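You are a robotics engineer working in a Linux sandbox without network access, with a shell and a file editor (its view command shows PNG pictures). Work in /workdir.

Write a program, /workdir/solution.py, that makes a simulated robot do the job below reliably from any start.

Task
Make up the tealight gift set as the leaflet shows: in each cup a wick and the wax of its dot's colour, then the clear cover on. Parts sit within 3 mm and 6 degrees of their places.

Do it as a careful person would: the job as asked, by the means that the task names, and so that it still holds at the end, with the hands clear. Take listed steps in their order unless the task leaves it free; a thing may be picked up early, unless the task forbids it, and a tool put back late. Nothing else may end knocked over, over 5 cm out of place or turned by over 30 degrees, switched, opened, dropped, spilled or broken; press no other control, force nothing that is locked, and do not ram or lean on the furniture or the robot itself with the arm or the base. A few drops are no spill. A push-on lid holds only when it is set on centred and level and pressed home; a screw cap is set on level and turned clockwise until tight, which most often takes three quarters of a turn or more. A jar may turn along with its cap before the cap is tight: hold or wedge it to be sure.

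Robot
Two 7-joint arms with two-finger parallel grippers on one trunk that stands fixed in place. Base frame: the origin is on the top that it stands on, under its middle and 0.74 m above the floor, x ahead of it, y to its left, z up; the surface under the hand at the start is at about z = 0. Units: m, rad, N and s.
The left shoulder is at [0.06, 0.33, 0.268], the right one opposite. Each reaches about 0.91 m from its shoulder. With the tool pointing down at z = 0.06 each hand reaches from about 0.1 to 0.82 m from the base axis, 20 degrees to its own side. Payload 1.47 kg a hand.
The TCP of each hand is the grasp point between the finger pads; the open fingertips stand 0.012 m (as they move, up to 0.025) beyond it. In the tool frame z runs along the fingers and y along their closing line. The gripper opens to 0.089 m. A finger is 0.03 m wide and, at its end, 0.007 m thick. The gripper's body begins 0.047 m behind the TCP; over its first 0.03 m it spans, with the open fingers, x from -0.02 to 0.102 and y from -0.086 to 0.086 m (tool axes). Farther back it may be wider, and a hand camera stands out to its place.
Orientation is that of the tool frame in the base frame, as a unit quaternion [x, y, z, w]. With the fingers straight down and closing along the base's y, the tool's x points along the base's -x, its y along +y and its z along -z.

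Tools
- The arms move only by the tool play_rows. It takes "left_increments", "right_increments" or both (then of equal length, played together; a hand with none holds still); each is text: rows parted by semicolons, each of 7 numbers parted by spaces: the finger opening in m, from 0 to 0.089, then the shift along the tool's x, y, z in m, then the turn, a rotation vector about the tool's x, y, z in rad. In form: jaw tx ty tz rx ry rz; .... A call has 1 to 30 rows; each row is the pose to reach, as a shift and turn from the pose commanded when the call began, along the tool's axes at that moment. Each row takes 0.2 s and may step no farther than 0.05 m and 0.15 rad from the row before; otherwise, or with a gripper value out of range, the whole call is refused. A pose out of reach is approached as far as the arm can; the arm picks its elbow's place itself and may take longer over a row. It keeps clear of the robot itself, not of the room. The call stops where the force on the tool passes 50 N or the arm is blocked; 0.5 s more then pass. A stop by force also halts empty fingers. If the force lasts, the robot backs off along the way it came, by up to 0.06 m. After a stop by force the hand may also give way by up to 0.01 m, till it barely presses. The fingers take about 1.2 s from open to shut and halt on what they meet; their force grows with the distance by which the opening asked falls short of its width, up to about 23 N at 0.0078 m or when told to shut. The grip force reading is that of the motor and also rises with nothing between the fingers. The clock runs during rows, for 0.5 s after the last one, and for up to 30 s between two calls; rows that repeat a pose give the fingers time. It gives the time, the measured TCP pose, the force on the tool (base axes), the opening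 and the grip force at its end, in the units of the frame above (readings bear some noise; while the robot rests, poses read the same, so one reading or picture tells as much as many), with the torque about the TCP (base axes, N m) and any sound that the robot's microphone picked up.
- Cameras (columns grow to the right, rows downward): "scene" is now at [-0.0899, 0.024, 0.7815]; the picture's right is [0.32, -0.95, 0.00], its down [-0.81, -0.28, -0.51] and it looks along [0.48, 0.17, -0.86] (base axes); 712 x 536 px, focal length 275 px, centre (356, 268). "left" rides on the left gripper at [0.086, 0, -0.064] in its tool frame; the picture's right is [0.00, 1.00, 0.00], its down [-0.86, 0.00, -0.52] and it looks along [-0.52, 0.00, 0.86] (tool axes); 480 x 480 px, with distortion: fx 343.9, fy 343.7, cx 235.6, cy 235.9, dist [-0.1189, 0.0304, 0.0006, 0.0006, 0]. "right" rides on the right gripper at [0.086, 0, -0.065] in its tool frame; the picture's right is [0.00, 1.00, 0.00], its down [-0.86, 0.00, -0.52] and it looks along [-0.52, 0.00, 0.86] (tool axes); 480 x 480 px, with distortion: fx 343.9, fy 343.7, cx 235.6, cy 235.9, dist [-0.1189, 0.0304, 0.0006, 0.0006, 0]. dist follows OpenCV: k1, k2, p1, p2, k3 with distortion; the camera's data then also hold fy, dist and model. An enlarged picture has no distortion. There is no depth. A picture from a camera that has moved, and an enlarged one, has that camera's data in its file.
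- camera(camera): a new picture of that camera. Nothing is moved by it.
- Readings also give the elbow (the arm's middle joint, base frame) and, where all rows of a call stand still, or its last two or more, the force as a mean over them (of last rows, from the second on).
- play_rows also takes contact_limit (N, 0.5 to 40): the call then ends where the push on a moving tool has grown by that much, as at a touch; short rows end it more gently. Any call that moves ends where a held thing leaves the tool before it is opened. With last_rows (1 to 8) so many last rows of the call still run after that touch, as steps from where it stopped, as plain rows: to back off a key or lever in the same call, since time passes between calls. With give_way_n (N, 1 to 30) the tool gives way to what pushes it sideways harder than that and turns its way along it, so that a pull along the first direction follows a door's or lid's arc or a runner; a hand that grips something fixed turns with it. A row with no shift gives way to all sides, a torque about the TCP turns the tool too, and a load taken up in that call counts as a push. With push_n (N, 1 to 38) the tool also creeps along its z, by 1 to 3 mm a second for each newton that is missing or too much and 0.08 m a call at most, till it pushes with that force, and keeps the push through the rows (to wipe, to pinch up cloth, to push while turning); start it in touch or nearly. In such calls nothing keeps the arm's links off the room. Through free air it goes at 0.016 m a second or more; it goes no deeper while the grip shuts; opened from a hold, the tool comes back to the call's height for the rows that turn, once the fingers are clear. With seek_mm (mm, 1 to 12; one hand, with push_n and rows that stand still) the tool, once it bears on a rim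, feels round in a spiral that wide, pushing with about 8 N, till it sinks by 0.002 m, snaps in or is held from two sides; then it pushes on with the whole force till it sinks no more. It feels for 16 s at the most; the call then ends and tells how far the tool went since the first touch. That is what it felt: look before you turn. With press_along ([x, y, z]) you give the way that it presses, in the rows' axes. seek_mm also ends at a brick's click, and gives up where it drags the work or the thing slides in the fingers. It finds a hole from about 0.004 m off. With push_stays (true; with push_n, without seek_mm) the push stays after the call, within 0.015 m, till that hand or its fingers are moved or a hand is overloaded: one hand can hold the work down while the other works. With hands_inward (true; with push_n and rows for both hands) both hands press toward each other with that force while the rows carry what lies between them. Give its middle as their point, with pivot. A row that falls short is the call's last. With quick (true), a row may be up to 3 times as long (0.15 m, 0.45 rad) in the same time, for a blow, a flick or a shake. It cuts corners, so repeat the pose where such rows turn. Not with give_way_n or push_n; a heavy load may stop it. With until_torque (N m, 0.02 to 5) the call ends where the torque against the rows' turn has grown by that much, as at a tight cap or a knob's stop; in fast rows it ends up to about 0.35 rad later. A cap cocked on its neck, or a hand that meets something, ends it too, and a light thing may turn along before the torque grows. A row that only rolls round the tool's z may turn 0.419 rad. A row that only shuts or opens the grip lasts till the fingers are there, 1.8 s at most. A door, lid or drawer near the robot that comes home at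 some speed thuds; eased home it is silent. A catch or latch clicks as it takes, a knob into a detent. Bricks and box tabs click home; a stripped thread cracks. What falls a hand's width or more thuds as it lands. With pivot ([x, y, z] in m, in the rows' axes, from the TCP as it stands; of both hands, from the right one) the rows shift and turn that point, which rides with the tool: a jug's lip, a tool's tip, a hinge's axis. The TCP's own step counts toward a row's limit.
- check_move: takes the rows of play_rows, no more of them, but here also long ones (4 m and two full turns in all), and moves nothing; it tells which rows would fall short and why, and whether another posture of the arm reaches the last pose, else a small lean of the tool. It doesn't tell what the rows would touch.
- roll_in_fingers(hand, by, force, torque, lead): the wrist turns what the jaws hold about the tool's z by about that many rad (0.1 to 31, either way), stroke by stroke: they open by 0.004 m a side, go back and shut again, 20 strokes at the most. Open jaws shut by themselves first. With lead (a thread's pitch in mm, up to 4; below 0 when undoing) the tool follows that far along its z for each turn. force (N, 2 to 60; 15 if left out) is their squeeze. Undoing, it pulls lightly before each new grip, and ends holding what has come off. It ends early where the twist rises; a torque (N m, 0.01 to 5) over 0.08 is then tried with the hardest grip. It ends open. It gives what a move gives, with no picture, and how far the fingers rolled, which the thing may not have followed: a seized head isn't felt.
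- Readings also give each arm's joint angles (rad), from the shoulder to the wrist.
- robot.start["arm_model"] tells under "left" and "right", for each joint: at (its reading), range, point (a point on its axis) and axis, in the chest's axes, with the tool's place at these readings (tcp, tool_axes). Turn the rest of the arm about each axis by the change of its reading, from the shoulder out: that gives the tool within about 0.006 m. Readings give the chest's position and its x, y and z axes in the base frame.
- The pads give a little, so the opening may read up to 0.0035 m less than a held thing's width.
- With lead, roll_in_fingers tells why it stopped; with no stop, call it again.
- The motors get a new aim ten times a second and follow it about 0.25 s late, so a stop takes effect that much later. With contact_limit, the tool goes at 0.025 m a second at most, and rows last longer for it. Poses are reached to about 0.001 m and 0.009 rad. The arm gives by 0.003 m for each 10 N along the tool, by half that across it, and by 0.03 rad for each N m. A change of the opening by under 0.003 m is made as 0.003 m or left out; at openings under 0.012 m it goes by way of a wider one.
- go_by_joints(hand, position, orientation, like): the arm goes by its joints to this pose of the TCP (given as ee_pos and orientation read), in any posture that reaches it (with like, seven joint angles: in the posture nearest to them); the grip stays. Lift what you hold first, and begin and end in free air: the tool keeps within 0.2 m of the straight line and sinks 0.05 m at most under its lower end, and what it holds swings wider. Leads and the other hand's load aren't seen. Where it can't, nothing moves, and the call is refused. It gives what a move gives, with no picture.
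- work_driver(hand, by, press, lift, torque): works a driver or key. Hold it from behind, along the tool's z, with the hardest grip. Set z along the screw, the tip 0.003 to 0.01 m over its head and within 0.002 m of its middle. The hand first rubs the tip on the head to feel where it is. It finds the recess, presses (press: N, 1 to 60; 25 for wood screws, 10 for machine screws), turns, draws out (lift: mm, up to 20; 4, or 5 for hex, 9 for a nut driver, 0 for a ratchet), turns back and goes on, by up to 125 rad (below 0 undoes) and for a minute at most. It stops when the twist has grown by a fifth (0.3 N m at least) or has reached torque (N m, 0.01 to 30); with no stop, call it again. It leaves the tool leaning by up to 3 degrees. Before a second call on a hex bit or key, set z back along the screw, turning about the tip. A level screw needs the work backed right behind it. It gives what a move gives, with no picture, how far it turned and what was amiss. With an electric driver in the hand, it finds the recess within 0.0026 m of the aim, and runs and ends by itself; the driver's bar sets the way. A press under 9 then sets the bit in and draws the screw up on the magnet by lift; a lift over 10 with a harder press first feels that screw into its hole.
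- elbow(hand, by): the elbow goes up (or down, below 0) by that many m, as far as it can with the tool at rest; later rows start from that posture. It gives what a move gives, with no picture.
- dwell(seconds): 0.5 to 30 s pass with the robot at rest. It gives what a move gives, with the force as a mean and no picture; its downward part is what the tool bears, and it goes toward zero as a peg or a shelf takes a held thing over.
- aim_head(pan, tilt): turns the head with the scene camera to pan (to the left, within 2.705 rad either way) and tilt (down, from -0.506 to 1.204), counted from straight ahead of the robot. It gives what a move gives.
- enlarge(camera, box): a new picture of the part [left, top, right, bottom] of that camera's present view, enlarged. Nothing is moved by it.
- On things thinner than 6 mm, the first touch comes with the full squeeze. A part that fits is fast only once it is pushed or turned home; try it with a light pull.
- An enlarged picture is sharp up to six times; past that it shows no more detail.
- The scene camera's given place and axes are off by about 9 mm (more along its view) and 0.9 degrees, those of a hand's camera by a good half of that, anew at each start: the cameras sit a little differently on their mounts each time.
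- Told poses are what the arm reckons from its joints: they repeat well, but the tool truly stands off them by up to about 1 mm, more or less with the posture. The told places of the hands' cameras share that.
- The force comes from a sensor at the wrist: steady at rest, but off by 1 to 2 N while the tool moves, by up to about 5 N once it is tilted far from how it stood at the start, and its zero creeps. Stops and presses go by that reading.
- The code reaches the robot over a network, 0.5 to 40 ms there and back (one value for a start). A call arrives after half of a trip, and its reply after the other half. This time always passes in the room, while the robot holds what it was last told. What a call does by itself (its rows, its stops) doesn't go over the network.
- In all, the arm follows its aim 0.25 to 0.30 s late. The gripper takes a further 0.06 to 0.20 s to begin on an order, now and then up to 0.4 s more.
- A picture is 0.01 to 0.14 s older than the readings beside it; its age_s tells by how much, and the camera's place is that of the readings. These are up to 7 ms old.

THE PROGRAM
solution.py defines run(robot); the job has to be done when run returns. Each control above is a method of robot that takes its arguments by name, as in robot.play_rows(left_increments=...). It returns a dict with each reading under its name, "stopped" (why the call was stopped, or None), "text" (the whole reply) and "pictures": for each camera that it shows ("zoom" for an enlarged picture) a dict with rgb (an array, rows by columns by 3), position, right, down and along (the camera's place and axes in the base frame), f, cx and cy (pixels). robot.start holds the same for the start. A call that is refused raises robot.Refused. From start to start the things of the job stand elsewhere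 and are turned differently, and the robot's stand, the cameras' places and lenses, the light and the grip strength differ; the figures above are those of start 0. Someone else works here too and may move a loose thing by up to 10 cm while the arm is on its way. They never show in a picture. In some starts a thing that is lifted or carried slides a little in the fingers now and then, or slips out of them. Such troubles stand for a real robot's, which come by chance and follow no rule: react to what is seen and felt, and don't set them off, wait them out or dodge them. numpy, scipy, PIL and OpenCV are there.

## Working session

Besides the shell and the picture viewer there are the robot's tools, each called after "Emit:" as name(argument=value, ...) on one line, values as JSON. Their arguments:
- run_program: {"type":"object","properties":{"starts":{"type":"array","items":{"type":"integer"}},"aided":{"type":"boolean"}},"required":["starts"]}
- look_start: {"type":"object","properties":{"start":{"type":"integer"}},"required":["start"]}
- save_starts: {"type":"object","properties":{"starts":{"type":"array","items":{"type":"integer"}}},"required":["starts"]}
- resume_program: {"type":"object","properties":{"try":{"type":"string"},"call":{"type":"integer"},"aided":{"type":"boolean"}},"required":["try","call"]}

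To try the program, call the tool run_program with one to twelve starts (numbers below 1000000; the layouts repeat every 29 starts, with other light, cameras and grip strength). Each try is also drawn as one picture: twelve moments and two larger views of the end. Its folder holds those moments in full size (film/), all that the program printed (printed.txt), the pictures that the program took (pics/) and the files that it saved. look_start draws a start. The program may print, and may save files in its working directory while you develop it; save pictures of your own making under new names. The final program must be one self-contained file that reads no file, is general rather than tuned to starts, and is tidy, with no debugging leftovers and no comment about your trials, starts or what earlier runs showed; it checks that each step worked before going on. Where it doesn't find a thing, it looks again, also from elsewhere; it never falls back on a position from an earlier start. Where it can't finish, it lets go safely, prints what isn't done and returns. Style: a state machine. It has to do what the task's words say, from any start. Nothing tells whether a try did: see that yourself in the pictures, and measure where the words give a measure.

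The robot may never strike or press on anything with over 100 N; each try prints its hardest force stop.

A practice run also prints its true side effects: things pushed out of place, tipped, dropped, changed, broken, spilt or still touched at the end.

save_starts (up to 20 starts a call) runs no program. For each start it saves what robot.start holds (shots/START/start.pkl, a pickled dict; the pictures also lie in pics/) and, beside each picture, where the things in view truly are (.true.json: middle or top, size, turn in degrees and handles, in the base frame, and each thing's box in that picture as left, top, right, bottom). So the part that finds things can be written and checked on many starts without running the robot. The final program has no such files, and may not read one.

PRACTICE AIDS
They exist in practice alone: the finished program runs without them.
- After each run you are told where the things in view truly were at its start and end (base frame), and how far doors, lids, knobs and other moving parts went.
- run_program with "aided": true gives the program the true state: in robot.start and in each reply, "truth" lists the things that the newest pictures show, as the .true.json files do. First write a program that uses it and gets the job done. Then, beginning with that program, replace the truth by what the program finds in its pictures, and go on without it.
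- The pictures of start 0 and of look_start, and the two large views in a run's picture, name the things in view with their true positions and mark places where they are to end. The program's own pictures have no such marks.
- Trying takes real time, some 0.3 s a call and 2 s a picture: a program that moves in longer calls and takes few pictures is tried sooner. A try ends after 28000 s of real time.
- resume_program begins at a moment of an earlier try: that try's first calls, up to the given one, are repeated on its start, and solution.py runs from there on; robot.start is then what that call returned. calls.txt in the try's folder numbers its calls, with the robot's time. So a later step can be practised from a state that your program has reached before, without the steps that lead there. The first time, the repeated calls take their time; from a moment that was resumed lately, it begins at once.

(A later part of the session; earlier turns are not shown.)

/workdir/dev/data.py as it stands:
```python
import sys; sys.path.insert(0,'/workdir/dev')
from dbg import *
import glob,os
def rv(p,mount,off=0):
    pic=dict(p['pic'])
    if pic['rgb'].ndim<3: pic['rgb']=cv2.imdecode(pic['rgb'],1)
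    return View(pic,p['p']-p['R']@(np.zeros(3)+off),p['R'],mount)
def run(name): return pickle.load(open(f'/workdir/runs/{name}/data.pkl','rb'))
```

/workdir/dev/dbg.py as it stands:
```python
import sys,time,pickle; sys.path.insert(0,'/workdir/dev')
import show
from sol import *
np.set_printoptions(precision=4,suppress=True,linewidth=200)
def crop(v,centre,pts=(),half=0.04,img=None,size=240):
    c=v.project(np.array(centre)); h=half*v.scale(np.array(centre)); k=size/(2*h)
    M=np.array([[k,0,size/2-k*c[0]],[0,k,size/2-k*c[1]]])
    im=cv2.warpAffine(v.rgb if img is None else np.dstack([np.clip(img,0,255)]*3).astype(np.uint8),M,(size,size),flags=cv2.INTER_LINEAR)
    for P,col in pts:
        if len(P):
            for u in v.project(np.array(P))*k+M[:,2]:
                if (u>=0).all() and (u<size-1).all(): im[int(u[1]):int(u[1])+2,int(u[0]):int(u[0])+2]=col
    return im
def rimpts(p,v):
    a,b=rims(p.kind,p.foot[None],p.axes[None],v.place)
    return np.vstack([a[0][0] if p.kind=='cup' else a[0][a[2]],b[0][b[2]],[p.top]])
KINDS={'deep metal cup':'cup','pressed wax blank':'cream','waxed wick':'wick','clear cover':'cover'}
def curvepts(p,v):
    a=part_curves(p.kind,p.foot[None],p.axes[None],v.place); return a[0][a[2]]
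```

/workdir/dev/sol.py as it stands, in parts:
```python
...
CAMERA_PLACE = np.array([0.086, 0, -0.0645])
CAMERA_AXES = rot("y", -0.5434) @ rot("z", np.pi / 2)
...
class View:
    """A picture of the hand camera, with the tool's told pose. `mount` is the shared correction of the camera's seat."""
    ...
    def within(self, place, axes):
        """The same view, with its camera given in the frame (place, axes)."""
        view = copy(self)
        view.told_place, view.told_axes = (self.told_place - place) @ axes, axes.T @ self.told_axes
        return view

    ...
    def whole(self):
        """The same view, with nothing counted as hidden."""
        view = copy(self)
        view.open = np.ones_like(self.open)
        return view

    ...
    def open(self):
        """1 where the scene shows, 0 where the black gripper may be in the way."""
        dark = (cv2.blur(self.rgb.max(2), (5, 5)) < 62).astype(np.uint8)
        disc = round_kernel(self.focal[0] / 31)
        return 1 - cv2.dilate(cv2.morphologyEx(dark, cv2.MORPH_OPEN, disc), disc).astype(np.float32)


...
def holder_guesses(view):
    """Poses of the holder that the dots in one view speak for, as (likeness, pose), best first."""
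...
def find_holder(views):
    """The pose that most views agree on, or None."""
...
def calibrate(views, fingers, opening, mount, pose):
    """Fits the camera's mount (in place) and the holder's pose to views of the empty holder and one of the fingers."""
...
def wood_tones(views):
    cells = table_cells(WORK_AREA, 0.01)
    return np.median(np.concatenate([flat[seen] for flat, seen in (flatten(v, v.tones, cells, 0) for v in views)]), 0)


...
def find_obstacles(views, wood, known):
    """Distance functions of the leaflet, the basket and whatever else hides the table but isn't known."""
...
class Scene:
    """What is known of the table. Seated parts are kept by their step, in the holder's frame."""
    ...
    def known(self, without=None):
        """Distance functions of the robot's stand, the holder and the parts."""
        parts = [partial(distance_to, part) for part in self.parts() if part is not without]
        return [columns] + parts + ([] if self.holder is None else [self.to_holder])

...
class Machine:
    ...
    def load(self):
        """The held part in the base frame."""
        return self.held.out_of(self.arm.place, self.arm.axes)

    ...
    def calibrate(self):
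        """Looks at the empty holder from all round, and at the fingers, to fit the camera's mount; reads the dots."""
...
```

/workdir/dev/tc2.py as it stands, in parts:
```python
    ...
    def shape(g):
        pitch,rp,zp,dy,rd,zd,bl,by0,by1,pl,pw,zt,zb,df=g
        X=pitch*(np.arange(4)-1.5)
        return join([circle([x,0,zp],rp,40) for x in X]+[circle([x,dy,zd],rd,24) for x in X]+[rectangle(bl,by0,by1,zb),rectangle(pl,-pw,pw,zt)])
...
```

View /workdir/dev/m.png

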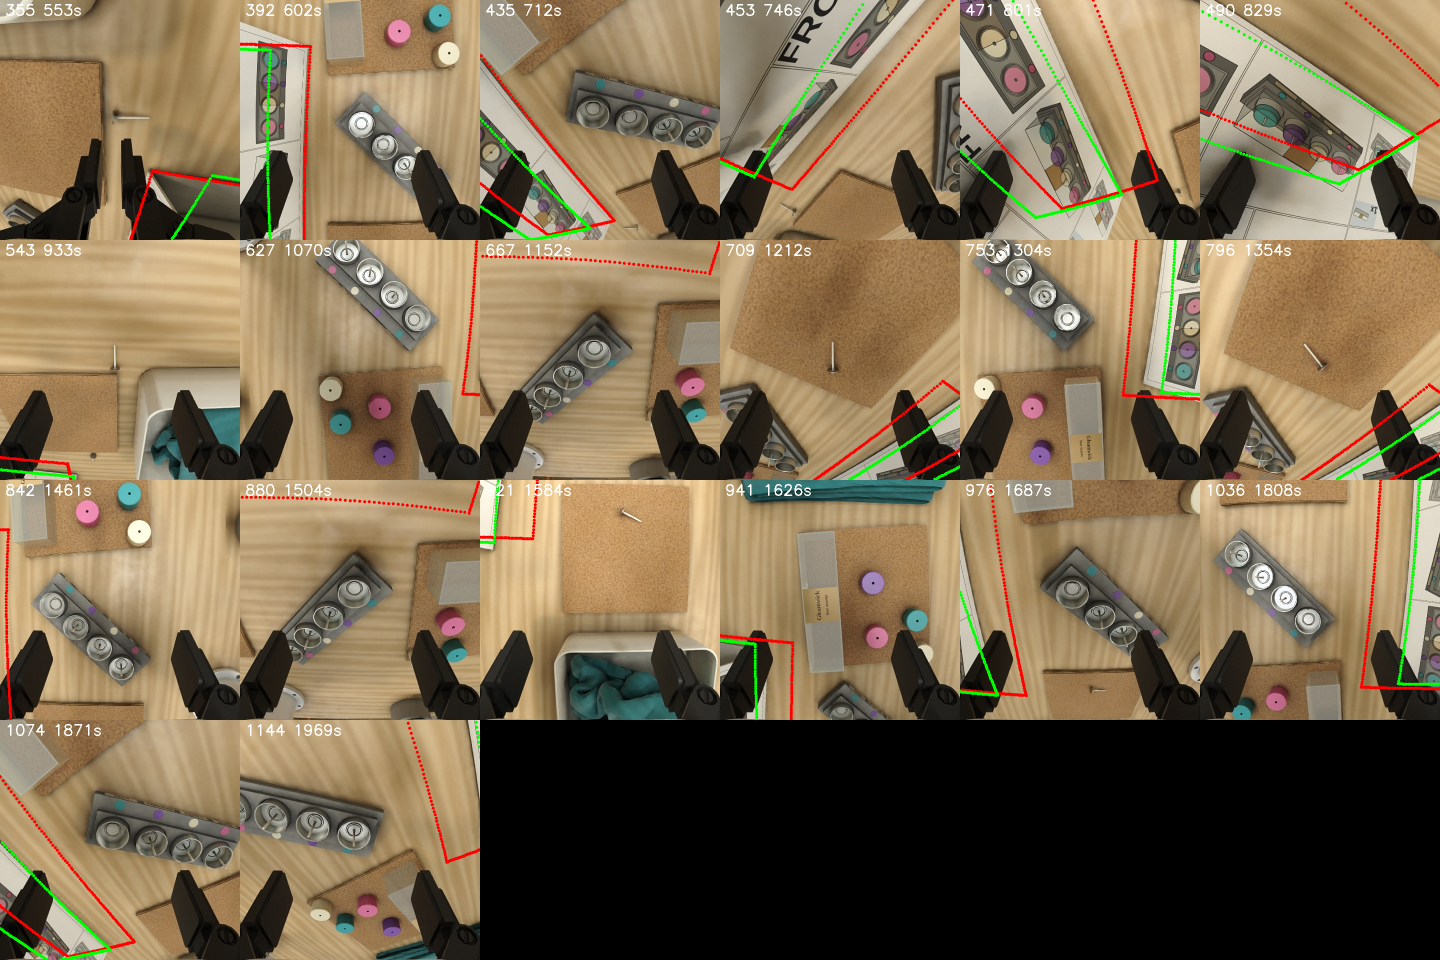

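```bash
cd /workdir/runs/037_start337; python3 /workdir/dev/lf.py 680 835 -1; awk '$1>=425 && $1<=495' calls.txt | tr '\n' ';'; python3 - <<'E'
import json,glob,re
for f in sorted(glob.glob('pics/*_left.json'),key=lambda f:int(re.findall(r'\d+',f)[0])):
    n=int(re.findall(r'\d+',f)[0]); j=json.load(open(f))
    if 420<n<500: print(n,[round(x,3) for x in j['position']],[round(x,2) for x in j['along']],[round(x,2) for x in j['right']])
E
```

```text
16
425 686.8 s play_rows;426 691.5 s play_rows;427 692.6 s dwell;428 692.6 s camera;429 692.7 s enlarge;430 699.6 s play_rows;431 700.6 s dwell;432 700.7 s camera;433 700.7 s enlarge;434 706.4 s play_rows;435 711.8 s play_rows;436 712.8 s dwell;437 712.9 s camera;438 712.9 s enlarge;439 718.5 s play_rows;440 719.5 s dwell;441 719.5 s camera;442 719.6 s enlarge;443 725.2 s play_rows;444 730.6 s play_rows;445 731.6 s dwell;446 731.7 s camera;447 731.7 s enlarge;448 736.9 s play_rows;449 737.9 s dwell;450 737.9 s camera;451 738.0 s enlarge;452 742.2 s play_rows;453 746.0 s play_rows;454 747.0 s dwell;455 747.0 s camera;456 747.1 s enlarge;457 754.1 s play_rows;458 755.2 s dwell;459 755.2 s camera;460 759.4 s play_rows;461 760.4 s dwell;462 760.5 s camera;463 762.2 s play_rows;464 763.2 s dwell;465 763.2 s camera;466 767.2 s play_rows;467 768.2 s dwell;468 768.3 s camera;469 800.0 s play_rows;470 801.1 s dwell;471 801.1 s camera;472 801.2 s enlarge;473 805.2 s play_rows;474 806.2 s dwell;475 806.3 s camera;476 806.3 s enlarge;477 811.0 s play_rows;478 812.0 s dwell;479 812.1 s camera;480 812.1 s enlarge;481 816.1 s play_rows;482 817.2 s dwell;483 817.2 s camera;484 817.3 s enlarge;485 824.2 s play_rows;486 825.2 s dwell;487 825.2 s camera;488 825.3 s enlarge;489 828.3 s play_rows;490 829.4 s dwell;491 829.4 s camera;492 829.5 s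 enlarge;493 837.8 s play_rows;494 841.8 s play_rows;495 842.8 s dwell;422 [0.332, 0.068, 0.209] [0.0, 0.52, -0.85] [-1.0, 0.01, 0.0]
426 [0.436, 0.172, 0.209] [-0.52, -0.0, -0.85] [0.01, -1.0, -0.0]
430 [0.459, 0.085, 0.209] [-0.45, 0.26, -0.85] [-0.5, -0.87, -0.0]
435 [0.317, 0.047, 0.209] [0.26, 0.45, -0.86] [-0.87, 0.5, -0.0]
440 [0.556, 0.248, 0.209] [-0.12, 0.21, -0.97] [-0.87, -0.5, 0.0]
444 [0.556, 0.331, 0.21] [-0.12, -0.21, -0.97] [0.87, -0.5, -0.0]
448 [0.495, 0.367, 0.192] [-0.01, -0.52, -0.86] [1.0, -0.0, -0.01]
453 [0.553, 0.149, 0.192] [-0.26, 0.45, -0.85] [-0.86, -0.5, -0.0]
457 [0.587, 0.196, 0.188] [-0.21, 0.13, -0.97] [-0.5, -0.87, -0.0]
462 [0.528, 0.305, 0.175] [-0.0, -0.52, -0.85] [1.0, -0.0, -0.01]
466 [0.471, 0.302, 0.162] [0.36, -0.61, -0.71] [0.86, 0.5, 0.0]
471 [0.491, 0.14, 0.192] [0.25, 0.46, -0.85] [-0.87, 0.5, 0.01]
475 [0.457, 0.179, 0.157] [0.61, 0.35, -0.71] [-0.5, 0.87, 0.0]
481 [0.467, 0.348, 0.156] [0.36, -0.62, -0.7] [0.87, 0.5, 0.0]
485 [0.473, 0.368, 0.157] [0.36, -0.62, -0.7] [0.87, 0.5, 0.0]
490 [0.464, 0.197, 0.157] [0.61, 0.35, -0.71] [-0.5, 0.87, 0.0]
494 [0.459, 0.285, 0.196] [0.26, 0.46, -0.85] [-0.87, 0.5, 0.01]
499 [0.563, 0.465, 0.198] [-0.26, -0.44, -0.86] [0.86, -0.5, -0.01]
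```

View /workdir/dev/m.png

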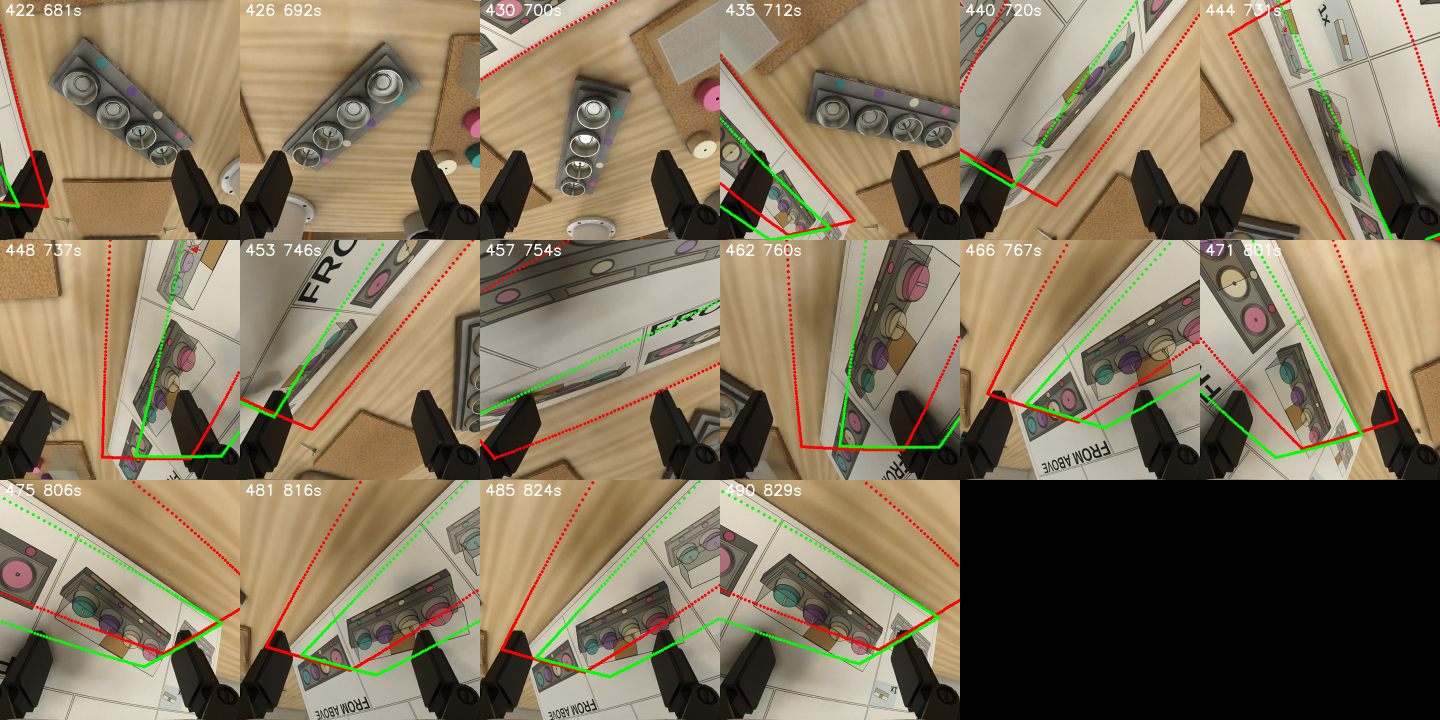

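```bash
cd /workdir/dev; cat > raw.py <<'E'
from data import *
import json,re
def rawviews(name,mount=None):
    out={}
    for f in sorted(glob.glob(f'/workdir/runs/{name}/pics/*_left.json'),key=lambda f:int(re.findall(r'(\d+)_left',f)[0])):
        n=int(re.findall(r'(\d+)_left',f)[0]); j=json.load(open(f)); out[n]=(f,j)
    return out
def toview(f,j,mount):
    A=np.array([j['right'],j['down'],j['along']]).T; R=A@CAMERA_AXES.T; R=Rotation.from_matrix(R).as_matrix()
    pic=dict(j); pic['rgb']=cv2.imread(f.replace('json','png'))[...,::-1].copy()
    return View(pic,np.array(j['position'])-R@CAMERA_PLACE,R,mount)
def sweeps(name):
    P=rawviews(name); S=[]; last=None
    for i,(n,(f,j)) in enumerate(P.items()):
        if abs(j['position'][2]-0.29)<0.004 and abs(j['along'][0])<0.03 and j['along'][2]<-0.98:
            if last is None or i-last>1: S.append([])
            S[-1].append((n,f,j)); last=i
    return S
E
cat > t44.py <<'E'
from raw import *
for S in sweeps('037_start337'):
    V=[toview(f,j,np.zeros(6)) for n,f,j in S]
    sc=Scene(holder=np.array([0.314,0.19,np.radians(-44),0])); known=sc.known()
    ob=find_obstacles(V,wood_tones(V),lambda p:np.min([s(p) for s in known],0))
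    print([n for n,_,_ in S],[(o.__qualname__.split('.')[0],[c.cell_contents.round(3) for c in o.__closure__ if np.shape(c.cell_contents)==(3,)]) for o in ob])
E
time python3 t44.py
```

```text
[14, 17, 21, 24, 28, 32, 35, 39, 43, 46] [('tent', [array([0.576, 0.208, 1.499])]), ('tub', [array([0.1  , 0.735, 1.574])]), ('find_obstacles', [])]
[372, 375, 378, 381, 385, 389, 392, 396, 399, 402] [('tent', [array([0.576, 0.209, 1.501])]), ('tub', [array([0.548, 0.741, 1.575])]), ('find_obstacles', [])]
[621, 624, 627, 630, 633, 636, 640] [('tent', [array([0.618, 0.224, 1.443])]), ('tub', [array([ 0.352,  0.7  , -0.003])]), ('find_obstacles', [])]
[734, 737, 741, 744, 747, 750, 753, 756, 759] [('tent', [array([0.619, 0.223, 1.443])]), ('tub', [array([0.538, 0.739, 1.574])]), ('find_obstacles', [])]
[823, 826, 829, 832, 835, 838, 842, 845, 848, 851] [('tent', [array([0.632, 0.221, 1.44 ])]), ('tub', [array([0.101, 0.73 , 1.579])]), ('find_obstacles', [])]
[915, 918, 921, 924, 927, 930, 934, 938, 941, 944] [('tent', [array([0.631, 0.22 , 1.437])]), ('tub', [array([0.548, 0.74 , 1.574])]), ('find_obstacles', [])]
[1027, 1030, 1033, 1036, 1039, 1042, 1046] [('tent', [array([0.632, 0.217, 1.519])]), ('tub', [array([0.352, 0.701, 0.001])]), ('find_obstacles', [])]
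real	0m56.634s
user	0m49.442s
sys	0m2.091s
```

```bash
cd /workdir/runs/037_start337; awk '$1>=350 && $1<=430 {printf "%s %s %s; ", $1,$2,substr($4,1,4)}' calls.txt; python3 - <<'E'
import json,glob,re,numpy as np
for f in sorted(glob.glob('pics/*.json'),key=lambda f:int(re.findall(r'\d+',f)[0])):
    n=int(re.findall(r'\d+',f)[0]); j=json.load(open(f))
    if 400<n<560:
        p=np.array(j['position']); a=np.array(j['along'])
        if 'zoom' in f:
            a=a+np.array(j['right'])*(240-j['cx'])/j['f']+np.array(j['down'])*(240-j['cy'])/j['f']
        print(f[5:-5],p.round(3),(p+a*(0.025-p[2])/a[2]).round(3)[:2])
E
cat /workdir/src/c_holder.py
```

```text
350 547.1 came; 351 549.0 play; 352 550.0 dwel; 353 550.0 came; 354 551.9 play; 355 553.1 elbo; 356 554.2 dwel; 357 554.2 came; 358 556.1 play; 359 557.1 dwel; 360 557.1 came; 361 559.1 play; 362 560.1 dwel; 363 560.1 came; 364 567.6 play; 365 568.6 dwel; 366 568.6 came; 367 568.7 enla; 368 572.6 play; 369 573.6 dwel; 370 573.7 came; 371 573.7 enla; 372 577.0 play; 373 578.0 dwel; 374 578.0 came; 375 578.1 enla; 376 582.0 play; 377 583.1 dwel; 378 583.1 came; 379 583.2 enla; 380 585.9 play; 381 587.0 dwel; 382 587.0 came; 383 587.0 enla; 384 591.3 play; 385 592.4 dwel; 386 592.4 came; 387 592.4 enla; 388 596.6 play; 389 597.6 dwel; 390 597.6 came; 391 597.7 enla; 392 601.8 play; 393 602.8 dwel; 394 602.8 came; 395 602.9 enla; 396 635.8 play; 397 636.9 dwel; 398 636.9 came; 399 637.0 enla; 400 642.6 play; 401 643.6 dwel; 402 643.7 came; 403 643.7 enla; 404 650.1 play; 405 651.2 dwel; 406 651.2 came; 407 651.3 enla; 408 655.0 play; 409 658.3 play; 410 659.4 dwel; 411 659.4 came; 412 659.4 enla; 413 665.9 play; 414 666.9 dwel; 415 667.0 came; 416 667.0 enla; 417 672.4 play; 418 673.4 dwel; 419 673.4 came; 420 673.5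 enla; 421 680.4 play; 422 681.4 dwel; 423 681.5 came; 424 681.5 enla; 425 686.8 play; 426 691.5 play; 427 692.6 dwel; 428 692.6 came; 429 692.7 enla; 430 699.6 play; 402_left [ 0.27  -0.202  0.29 ] [ 0.271 -0.176]
405_left [0.311 0.154 0.21 ] [0.254 0.252]
406_zoom [0.311 0.154 0.21 ] [0.261 0.252]
410_left [0.351 0.294 0.209] [0.253 0.239]
411_zoom [0.351 0.294 0.209] [0.251 0.245]
414_left [0.399 0.208 0.21 ] [0.287 0.208]
415_zoom [0.399 0.208 0.21 ] [0.289 0.213]
418_left [0.295 0.104 0.21 ] [0.295 0.215]
419_zoom [0.295 0.104 0.21 ] [0.3   0.214]
422_left [0.332 0.068 0.209] [0.332 0.18 ]
423_zoom [0.332 0.068 0.209] [0.338 0.179]
426_left [0.436 0.172 0.209] [0.324 0.172]
427_zoom [0.436 0.172 0.209] [0.326 0.178]
430_left [0.459 0.085 0.21 ] [0.362 0.141]
431_zoom [0.459 0.085 0.21 ] [0.366 0.145]
435_left [0.317 0.047 0.21 ] [0.373 0.144]
436_zoom [0.317 0.047 0.21 ] [0.376 0.139]
440_left [0.556 0.248 0.209] [0.532 0.288]
441_zoom [0.556 0.248 0.209] [0.538 0.289]
444_left [0.556 0.331 0.21 ] [0.533 0.291]
445_zoom [0.556 0.331 0.21 ] [0.529 0.296]
448_left [0.495 0.368 0.192] [0.493 0.267]
449_zoom [0.495 0.368 0.192] [0.536 0.269]
453_left [0.553 0.15  0.192] [0.502 0.238]
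454_zoom [0.553 0.15  0.192] [0.547 0.261]
457_left [0.586 0.196 0.188] [0.551 0.217]
458_zoom [0.586 0.196 0.188] [0.581 0.205]
462_left [0.528 0.305 0.176] [0.527 0.214]
463_zoom [0.528 0.305 0.176] [0.565 0.216]
466_left [0.471 0.302 0.162] [0.54  0.185]
467_zoom [0.471 0.302 0.162] [0.574 0.206]
471_left [0.491 0.14  0.192] [0.54  0.229]
472_zoom [0.491 0.14  0.192] [0.585 0.2  ]
475_left [0.457 0.179 0.156] [0.571 0.245]
476_zoom [0.457 0.179 0.156] [0.573 0.241]
481_left [0.467 0.348 0.156] [0.533 0.233]
482_zoom [0.467 0.348 0.156] [0.566 0.257]
485_left [0.473 0.368 0.157] [0.54  0.252]
486_zoom [0.473 0.368 0.157] [0.573 0.274]
490_left [0.464 0.197 0.157] [0.578 0.263]
491_zoom [0.464 0.197 0.157] [0.58  0.259]
494_left [0.459 0.285 0.196] [0.51  0.377]
495_zoom [0.459 0.285 0.196] [0.556 0.348]
499_left [0.563 0.465 0.198] [0.51  0.375]
500_zoom [0.563 0.465 0.198] [0.549 0.356]
504_left [0.377 0.282 0.218] [0.276 0.223]
507_left [0.335 0.126 0.219] [0.277 0.229]
510_left [0.406 0.056 0.219] [0.347 0.157]
513_left [0.449 0.212 0.219] [0.348 0.155]
517_left [0.454 0.182 0.188] [0.355 0.182]
518_zoom [0.454 0.182 0.188] [0.357 0.187]
521_left [0.351 0.078 0.187] [0.35  0.177]
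522_zoom [0.351 0.078 0.187] [0.355 0.175]
525_left [0.309 0.121 0.196] [0.309 0.224]
526_zoom [0.309 0.121 0.196] [0.313 0.223]
529_left [0.412 0.225 0.195] [0.308 0.225]
530_zoom [0.412 0.225 0.195] [0.31 0.23]
533_left [0.359 0.185 0.161] [0.239 0.255]
534_zoom [0.359 0.185 0.161] [0.243 0.258]
537_left [0.359 0.328 0.16 ] [0.24 0.26]
538_zoom [0.359 0.328 0.16 ] [0.238 0.264]
543_left [0.061 0.55  0.211] [0.172 0.55 ]
544_zoom [0.061 0.55  0.211] [0.172 0.547]
549_left [0.248 0.443 0.211] [0.191 0.541]
550_zoom [0.248 0.443 0.211] [0.197 0.542]
556_left [0.127 0.55  0.161] [0.192 0.551]


# ---------------------------------------------------------------- the holder

DOTS = np.array([(x, DOT_Y, DOT_TOP) for x in POCKET_X])
POCKETS = np.array([(x, 0, POCKET_EDGE) for x in POCKET_X])


def coloured_dots(view):
    """The strongly coloured spots of a dot's size, as (hue index, point on the ledge's level)."""
    spots = []
    for hue in range(3):
        _, _, stats, middles = cv2.connectedComponentsWithStats((view.hues == hue).astype(np.uint8))
        for area, middle in zip(stats[1:, 4], middles[1:]):
            if area >= 15:
                point, right, below = view.on_level(middle + [[0, 0], [1, 0], [0, 1]], DOT_TOP)
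                if 0.45 < area * np.cross(below - point, right - point)[2] / (np.pi * DOT_RADIUS ** 2) < 1.9:
                    spots.append((hue, point))
    return spots


def holder_likeness(view, pose):
    """How well a view shows four dots on a grey strip with the grey platform behind it, up to 1."""
    grey = [(x, DOT_Y, LEDGE_TOP) for x in (-0.1, -0.063, -0.051, -0.039, 0, 0.039, 0.051, 0.063, 0.1)]
    grey += [(x, y, PLATFORM_TOP) for x in (-0.1, -0.051, 0, 0.051, 0.1) for y in (-0.02, 0.02)]
    pixels = view.project(placed(pose, np.vstack([DOTS, grey])))
    if not view.shows(pixels[:4]).all():
        return 0.0
    tones = sample(view.tones, pixels)
    strip = np.median(tones[4:13], 0)
    marked = np.linalg.norm(tones[:4] - strip, axis=1) > 0.18
    plain = (np.linalg.norm(tones[4:, :2] - strip[:2], axis=1) < 0.11)[view.shows(pixels[4:])]
    colours = len(set(hue_of(tones[:4])))
    return float(marked.all() and colours == 4 and np.abs(strip[:2]).sum() < 0.4) * plain.sum() / max(len(plain), 12)


def holder_guesses(view):
    """Poses of the holder that the dots in one view speak for, as (likeness, pose), best first."""
    guesses = []
    for (hue_a, a), (hue_b, b) in combinations(coloured_dots(view), 2):
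        for i, j in product(range(4), repeat=2):
            gap = POCKET_X[j] - POCKET_X[i]
            if hue_a != hue_b and abs(gap) > 0.06 and abs(np.linalg.norm(b - a) / abs(gap) - 1) < 0.1:
                yaw = np.arctan2(*((b - a) / gap)[1::-1])
                pose = np.r_[((a + b - rot("z", yaw) @ (DOTS[i] + DOTS[j])) / 2)[:2], yaw]
                guesses.append((holder_likeness(view, pose), pose))
    return sorted((g for g in guesses if g[0] > 0.55), key=lambda g: -g[0])


def find_holder(views):
    """The pose that most views agree on, or None."""
    guesses = [g for view in views for g in holder_guesses(view)[:3]]

    def support(guess):
        return guess[0] + sum(score for score, pose in guesses if np.linalg.norm(pose[:2] - guess[1][:2]) < 0.02
                              and abs(wrap(pose[2] - guess[1][2])) < 0.2)

    return max(guesses, key=support)[1] if guesses else None


def holder_curves(empty):
    """Points and tangents of the holder's edges in its own frame, given its empty pockets."""
    return join([circle(POCKETS[i], POCKET_RADIUS, 40) for i in empty] + [circle(dot, DOT_RADIUS, 24) for dot in DOTS]
                + [rectangle(*BASE_OUTLINE, LEDGE_TOP), rectangle(*PLATFORM_OUTLINE, PLATFORM_TOP)])


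def track_holder(views, pose, empty, reach=0.0025):
    """The holder's pose (x, y, yaw, z) near a known one, and the share of its edges that was found."""
    points, tangents = holder_curves(empty)
    for x in np.delete(POCKET_X, empty):
        filling = np.vstack([circle([x, 0, z], 0.022, 12)[0] for z in (0.023, 0.04)])
        views = [view.without(placed(pose, filling)) for view in views]

    def curves(x, _):
        return placed(x, points), tangents @ rot("z", x[2]).T, np.ones(len(points), bool)

    return fit_edges(views, curves, pose, (reach, 0.0012, 0.0006, 0.0005), [0, 0, 0, 300])


def follow_holder(views, pose, empty):
    """Like track_holder; but where that finds little, a much better fit a little way off is taken."""
    holder, share = track_holder(views, pose, empty)
    starts = pose + grid(*[np.linspace(-0.014, 0.014, 5)] * 2, [0], [0]) if share < 0.65 else []
    others = [track_holder(views, start, empty, 0.004) for start in starts]
    return max([(holder, share)] + [fit for fit in others if fit[1] > share + 0.12], key=lambda fit: fit[1])


def finger_curves(opening):
    """Points and tangents of the fingers' outlines, in the tool frame."""
    lines = (((0.015, 0.003, 0.0016), (0.015, 0.006, 0.0016)), ((0.015, 0.0073, 0.005), (0.015, 0.0073, 0.014)),
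             ((-0.015, 0.0001, 0.007), (-0.015, 0.0001, 0.019)), ((0.012, 0, 0.0016), (-0.01, 0, 0.0016)))
    return join(segment(*((x, side * (opening / 2 + y), fingertip(opening) - z) for x, y, z in line), 80)
                for side, line in product((-1, 1), lines))


def calibrate(views, fingers, opening, mount, pose):
    """Fits the camera's mount (in place) and the holder's pose to views of the empty holder and one of the fingers."""
    spots = []
    for view in views:
        for _, point in coloured_dots(view):
            gaps = np.linalg.norm(placed(pose, DOTS) - point, axis=1)
            if gaps.min() < 0.023:
                spots.append((view, gaps.argmin(), view.project(point)))
    if len(spots) < 8:
        return pose, 0.0
    stiffness = np.r_[0, 0, 0, np.full(3, 1 / 0.006), np.full(3, 1 / 0.015)]

    def dot_misses(x):
        mount[:] = x[3:]
        dots = placed(x[:3], DOTS)
        return np.r_[np.arcsinh(np.concatenate([view.project(dots[i]) - pixel for view, i, pixel in spots])), stiffness * x]

    def curves(x, view):
        mount[:] = x[3:]
        points, tangents = finger_shape if view is fingers else (placed(x[:3], shape[0]), shape[1] @ rot("z", x[2]).T)
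        return points, tangents, np.ones(len(points), bool)

    shape, finger_shape = holder_curves(range(4)), finger_curves(opening)
    x = least_squares(dot_misses, np.r_[pose, np.zeros(6)], x_scale=1e-2).x
    x, _ = fit_edges(views, curves, x, (0.002, 0.001), stiffness)
    x, share = fit_edges([*views, fingers], curves, x, (0.002, 0.001, 0.0007), stiffness)
    mount[:] = x[3:]
    return x[:3], share
```

```bash
cd /workdir/dev; ls ../runs/037_start337/pics | grep json | sort -n | head -30 | tr '\n' ' '; cat ../runs/037_start337/pics/017_left.json; cat >> raw.py <<'E'
def rawmount(name):
    P=rawviews(name); mount=np.zeros(6); S=sweeps(name)[0]
    z=min((f for f in glob.glob(f'/workdir/runs/{name}/pics/*_zoom.json')),key=lambda f:int(re.findall(r'(\d+)_zoom',f)[0])); nz=int(re.findall(r'(\d+)_zoom',z)[0])
    V=[toview(f,j,mount) for n,f,j in S]; pose=find_holder(V)
    views=[v for v in V if holder_guesses(v)]+[toview(f,j,mount) for n,(f,j) in P.items() if S[-1][0]<n<nz]
    fv=toview(z,json.load(open(z)),mount); R=fv.told_axes@CAMERA_AXES.T
    fv=fv.within(fv.told_place-R@CAMERA_PLACE,R).whole()
    holder,share=calibrate(views,fv,0.04,mount,pose)
    return mount,np.r_[holder,0],share
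E
cat > t44.py <<'E'
from raw import *
import multiprocessing as mp
cv2.setNumThreads(1)
name='037_start337'
mount,holder,share=rawmount(name); print(mount,holder,share)
def job(S):
    V=[toview(f,j,mount) for n,f,j in S]
    sc=Scene(holder=holder); known=sc.known()
    ob=find_obstacles(V,wood_tones(V),lambda p:np.min([s(p) for s in known],0))
    return([n for n,_,_ in S],wood_tones(V),[(o.__qualname__.split('.')[0],[c.cell_contents.round(3) for c in o.__closure__ if np.shape(c.cell_contents)==(3,)]) for o in ob])
with mp.Pool(2) as p:
    for o in p.imap(job,sweeps(name)): print(o)
E
time python3 t44.py
```

```text
000_left.json 000_right.json 000_scene.json 014_left.json 017_left.json 021_left.json 024_left.json 028_left.json 032_left.json 035_left.json 039_left.json 043_left.json 046_left.json 050_left.json 053_left.json 057_left.json 062_left.json 067_left.json 070_zoom.json 076_left.json 077_zoom.json 081_left.json 082_zoom.json 088_left.json 098_left.json 099_zoom.json 113_left.json 114_zoom.json 118_left.json 119_zoom.json {"position": [0.3799, 0.5987, 0.2904], "right": [-1.0, 0.0, 0.0026], "down": [0.0002, 0.9953, 0.0971], "along": [-0.0026, 0.0971, -0.9953], "f": 343.9, "cx": 235.6, "cy": 235.9, "fy": 343.7, "dist": [-0.1189, 0.0304, 0.0006, 0.0006, 0], "model": "radial", "age_s": 0.049}[ 0.0042 -0.0004 -0.01   -0.0092  0.0048  0.0052] [ 0.3137  0.1903 -0.7719  0.    ] 0.8595231255386383
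([14, 17, 21, 24, 28, 32, 35, 39, 43, 46], array([0.145 , 0.2803, 4.9156], dtype=float32), [('tent', [array([0.574, 0.212, 1.498])]), ('tub', [array([0.319, 0.739, 1.57 ])]), ('find_obstacles', [])])
([372, 375, 378, 381, 385, 389, 392, 396, 399, 402], array([0.1482, 0.2886, 4.9228], dtype=float32), [('tent', [array([0.361, 0.756, 1.564])]), ('tub', [array([0.319, 0.739, 1.569])]), ('find_obstacles', [])])
([621, 624, 627, 630, 633, 636, 640], array([0.1529, 0.2998, 4.9248], dtype=float32), [('tent', [array([0.629, 0.223, 1.44 ])]), ('tub', [array([0.32 , 0.738, 1.568])]), ('find_obstacles', [])])
([734, 737, 741, 744, 747, 750, 753, 756, 759], array([0.1511, 0.2972, 4.9309], dtype=float32), [('tent', [array([0.629, 0.219, 1.436])]), ('tub', [array([0.319, 0.739, 1.573])]), ('find_obstacles', [])])
([823, 826, 829, 832, 835, 838, 842, 845, 848, 851], array([0.1489, 0.29  , 4.9461], dtype=float32), [('tent', [array([0.629, 0.218, 1.44 ])]), ('tub', [array([0.319, 0.739, 1.571])]), ('find_obstacles', [])])
([915, 918, 921, 924, 927, 930, 934, 938, 941, 944], array([0.1496, 0.2919, 4.9626], dtype=float32), [('tent', [array([0.359, 0.755, 1.576])]), ('tub', [array([0.319, 0.739, 1.569])]), ('find_obstacles', [])])
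([1027, 1030, 1033, 1036, 1039, 1042, 1046], array([0.1529, 0.3002, 4.9223], dtype=float32), [('tent', [array([0.643, 0.214, 1.509])]), ('tub', [array([0.319, 0.739, 1.569])]), ('find_obstacles', [])])
real	0m32.729s
user	0m51.319s
sys	0m1.921s
```

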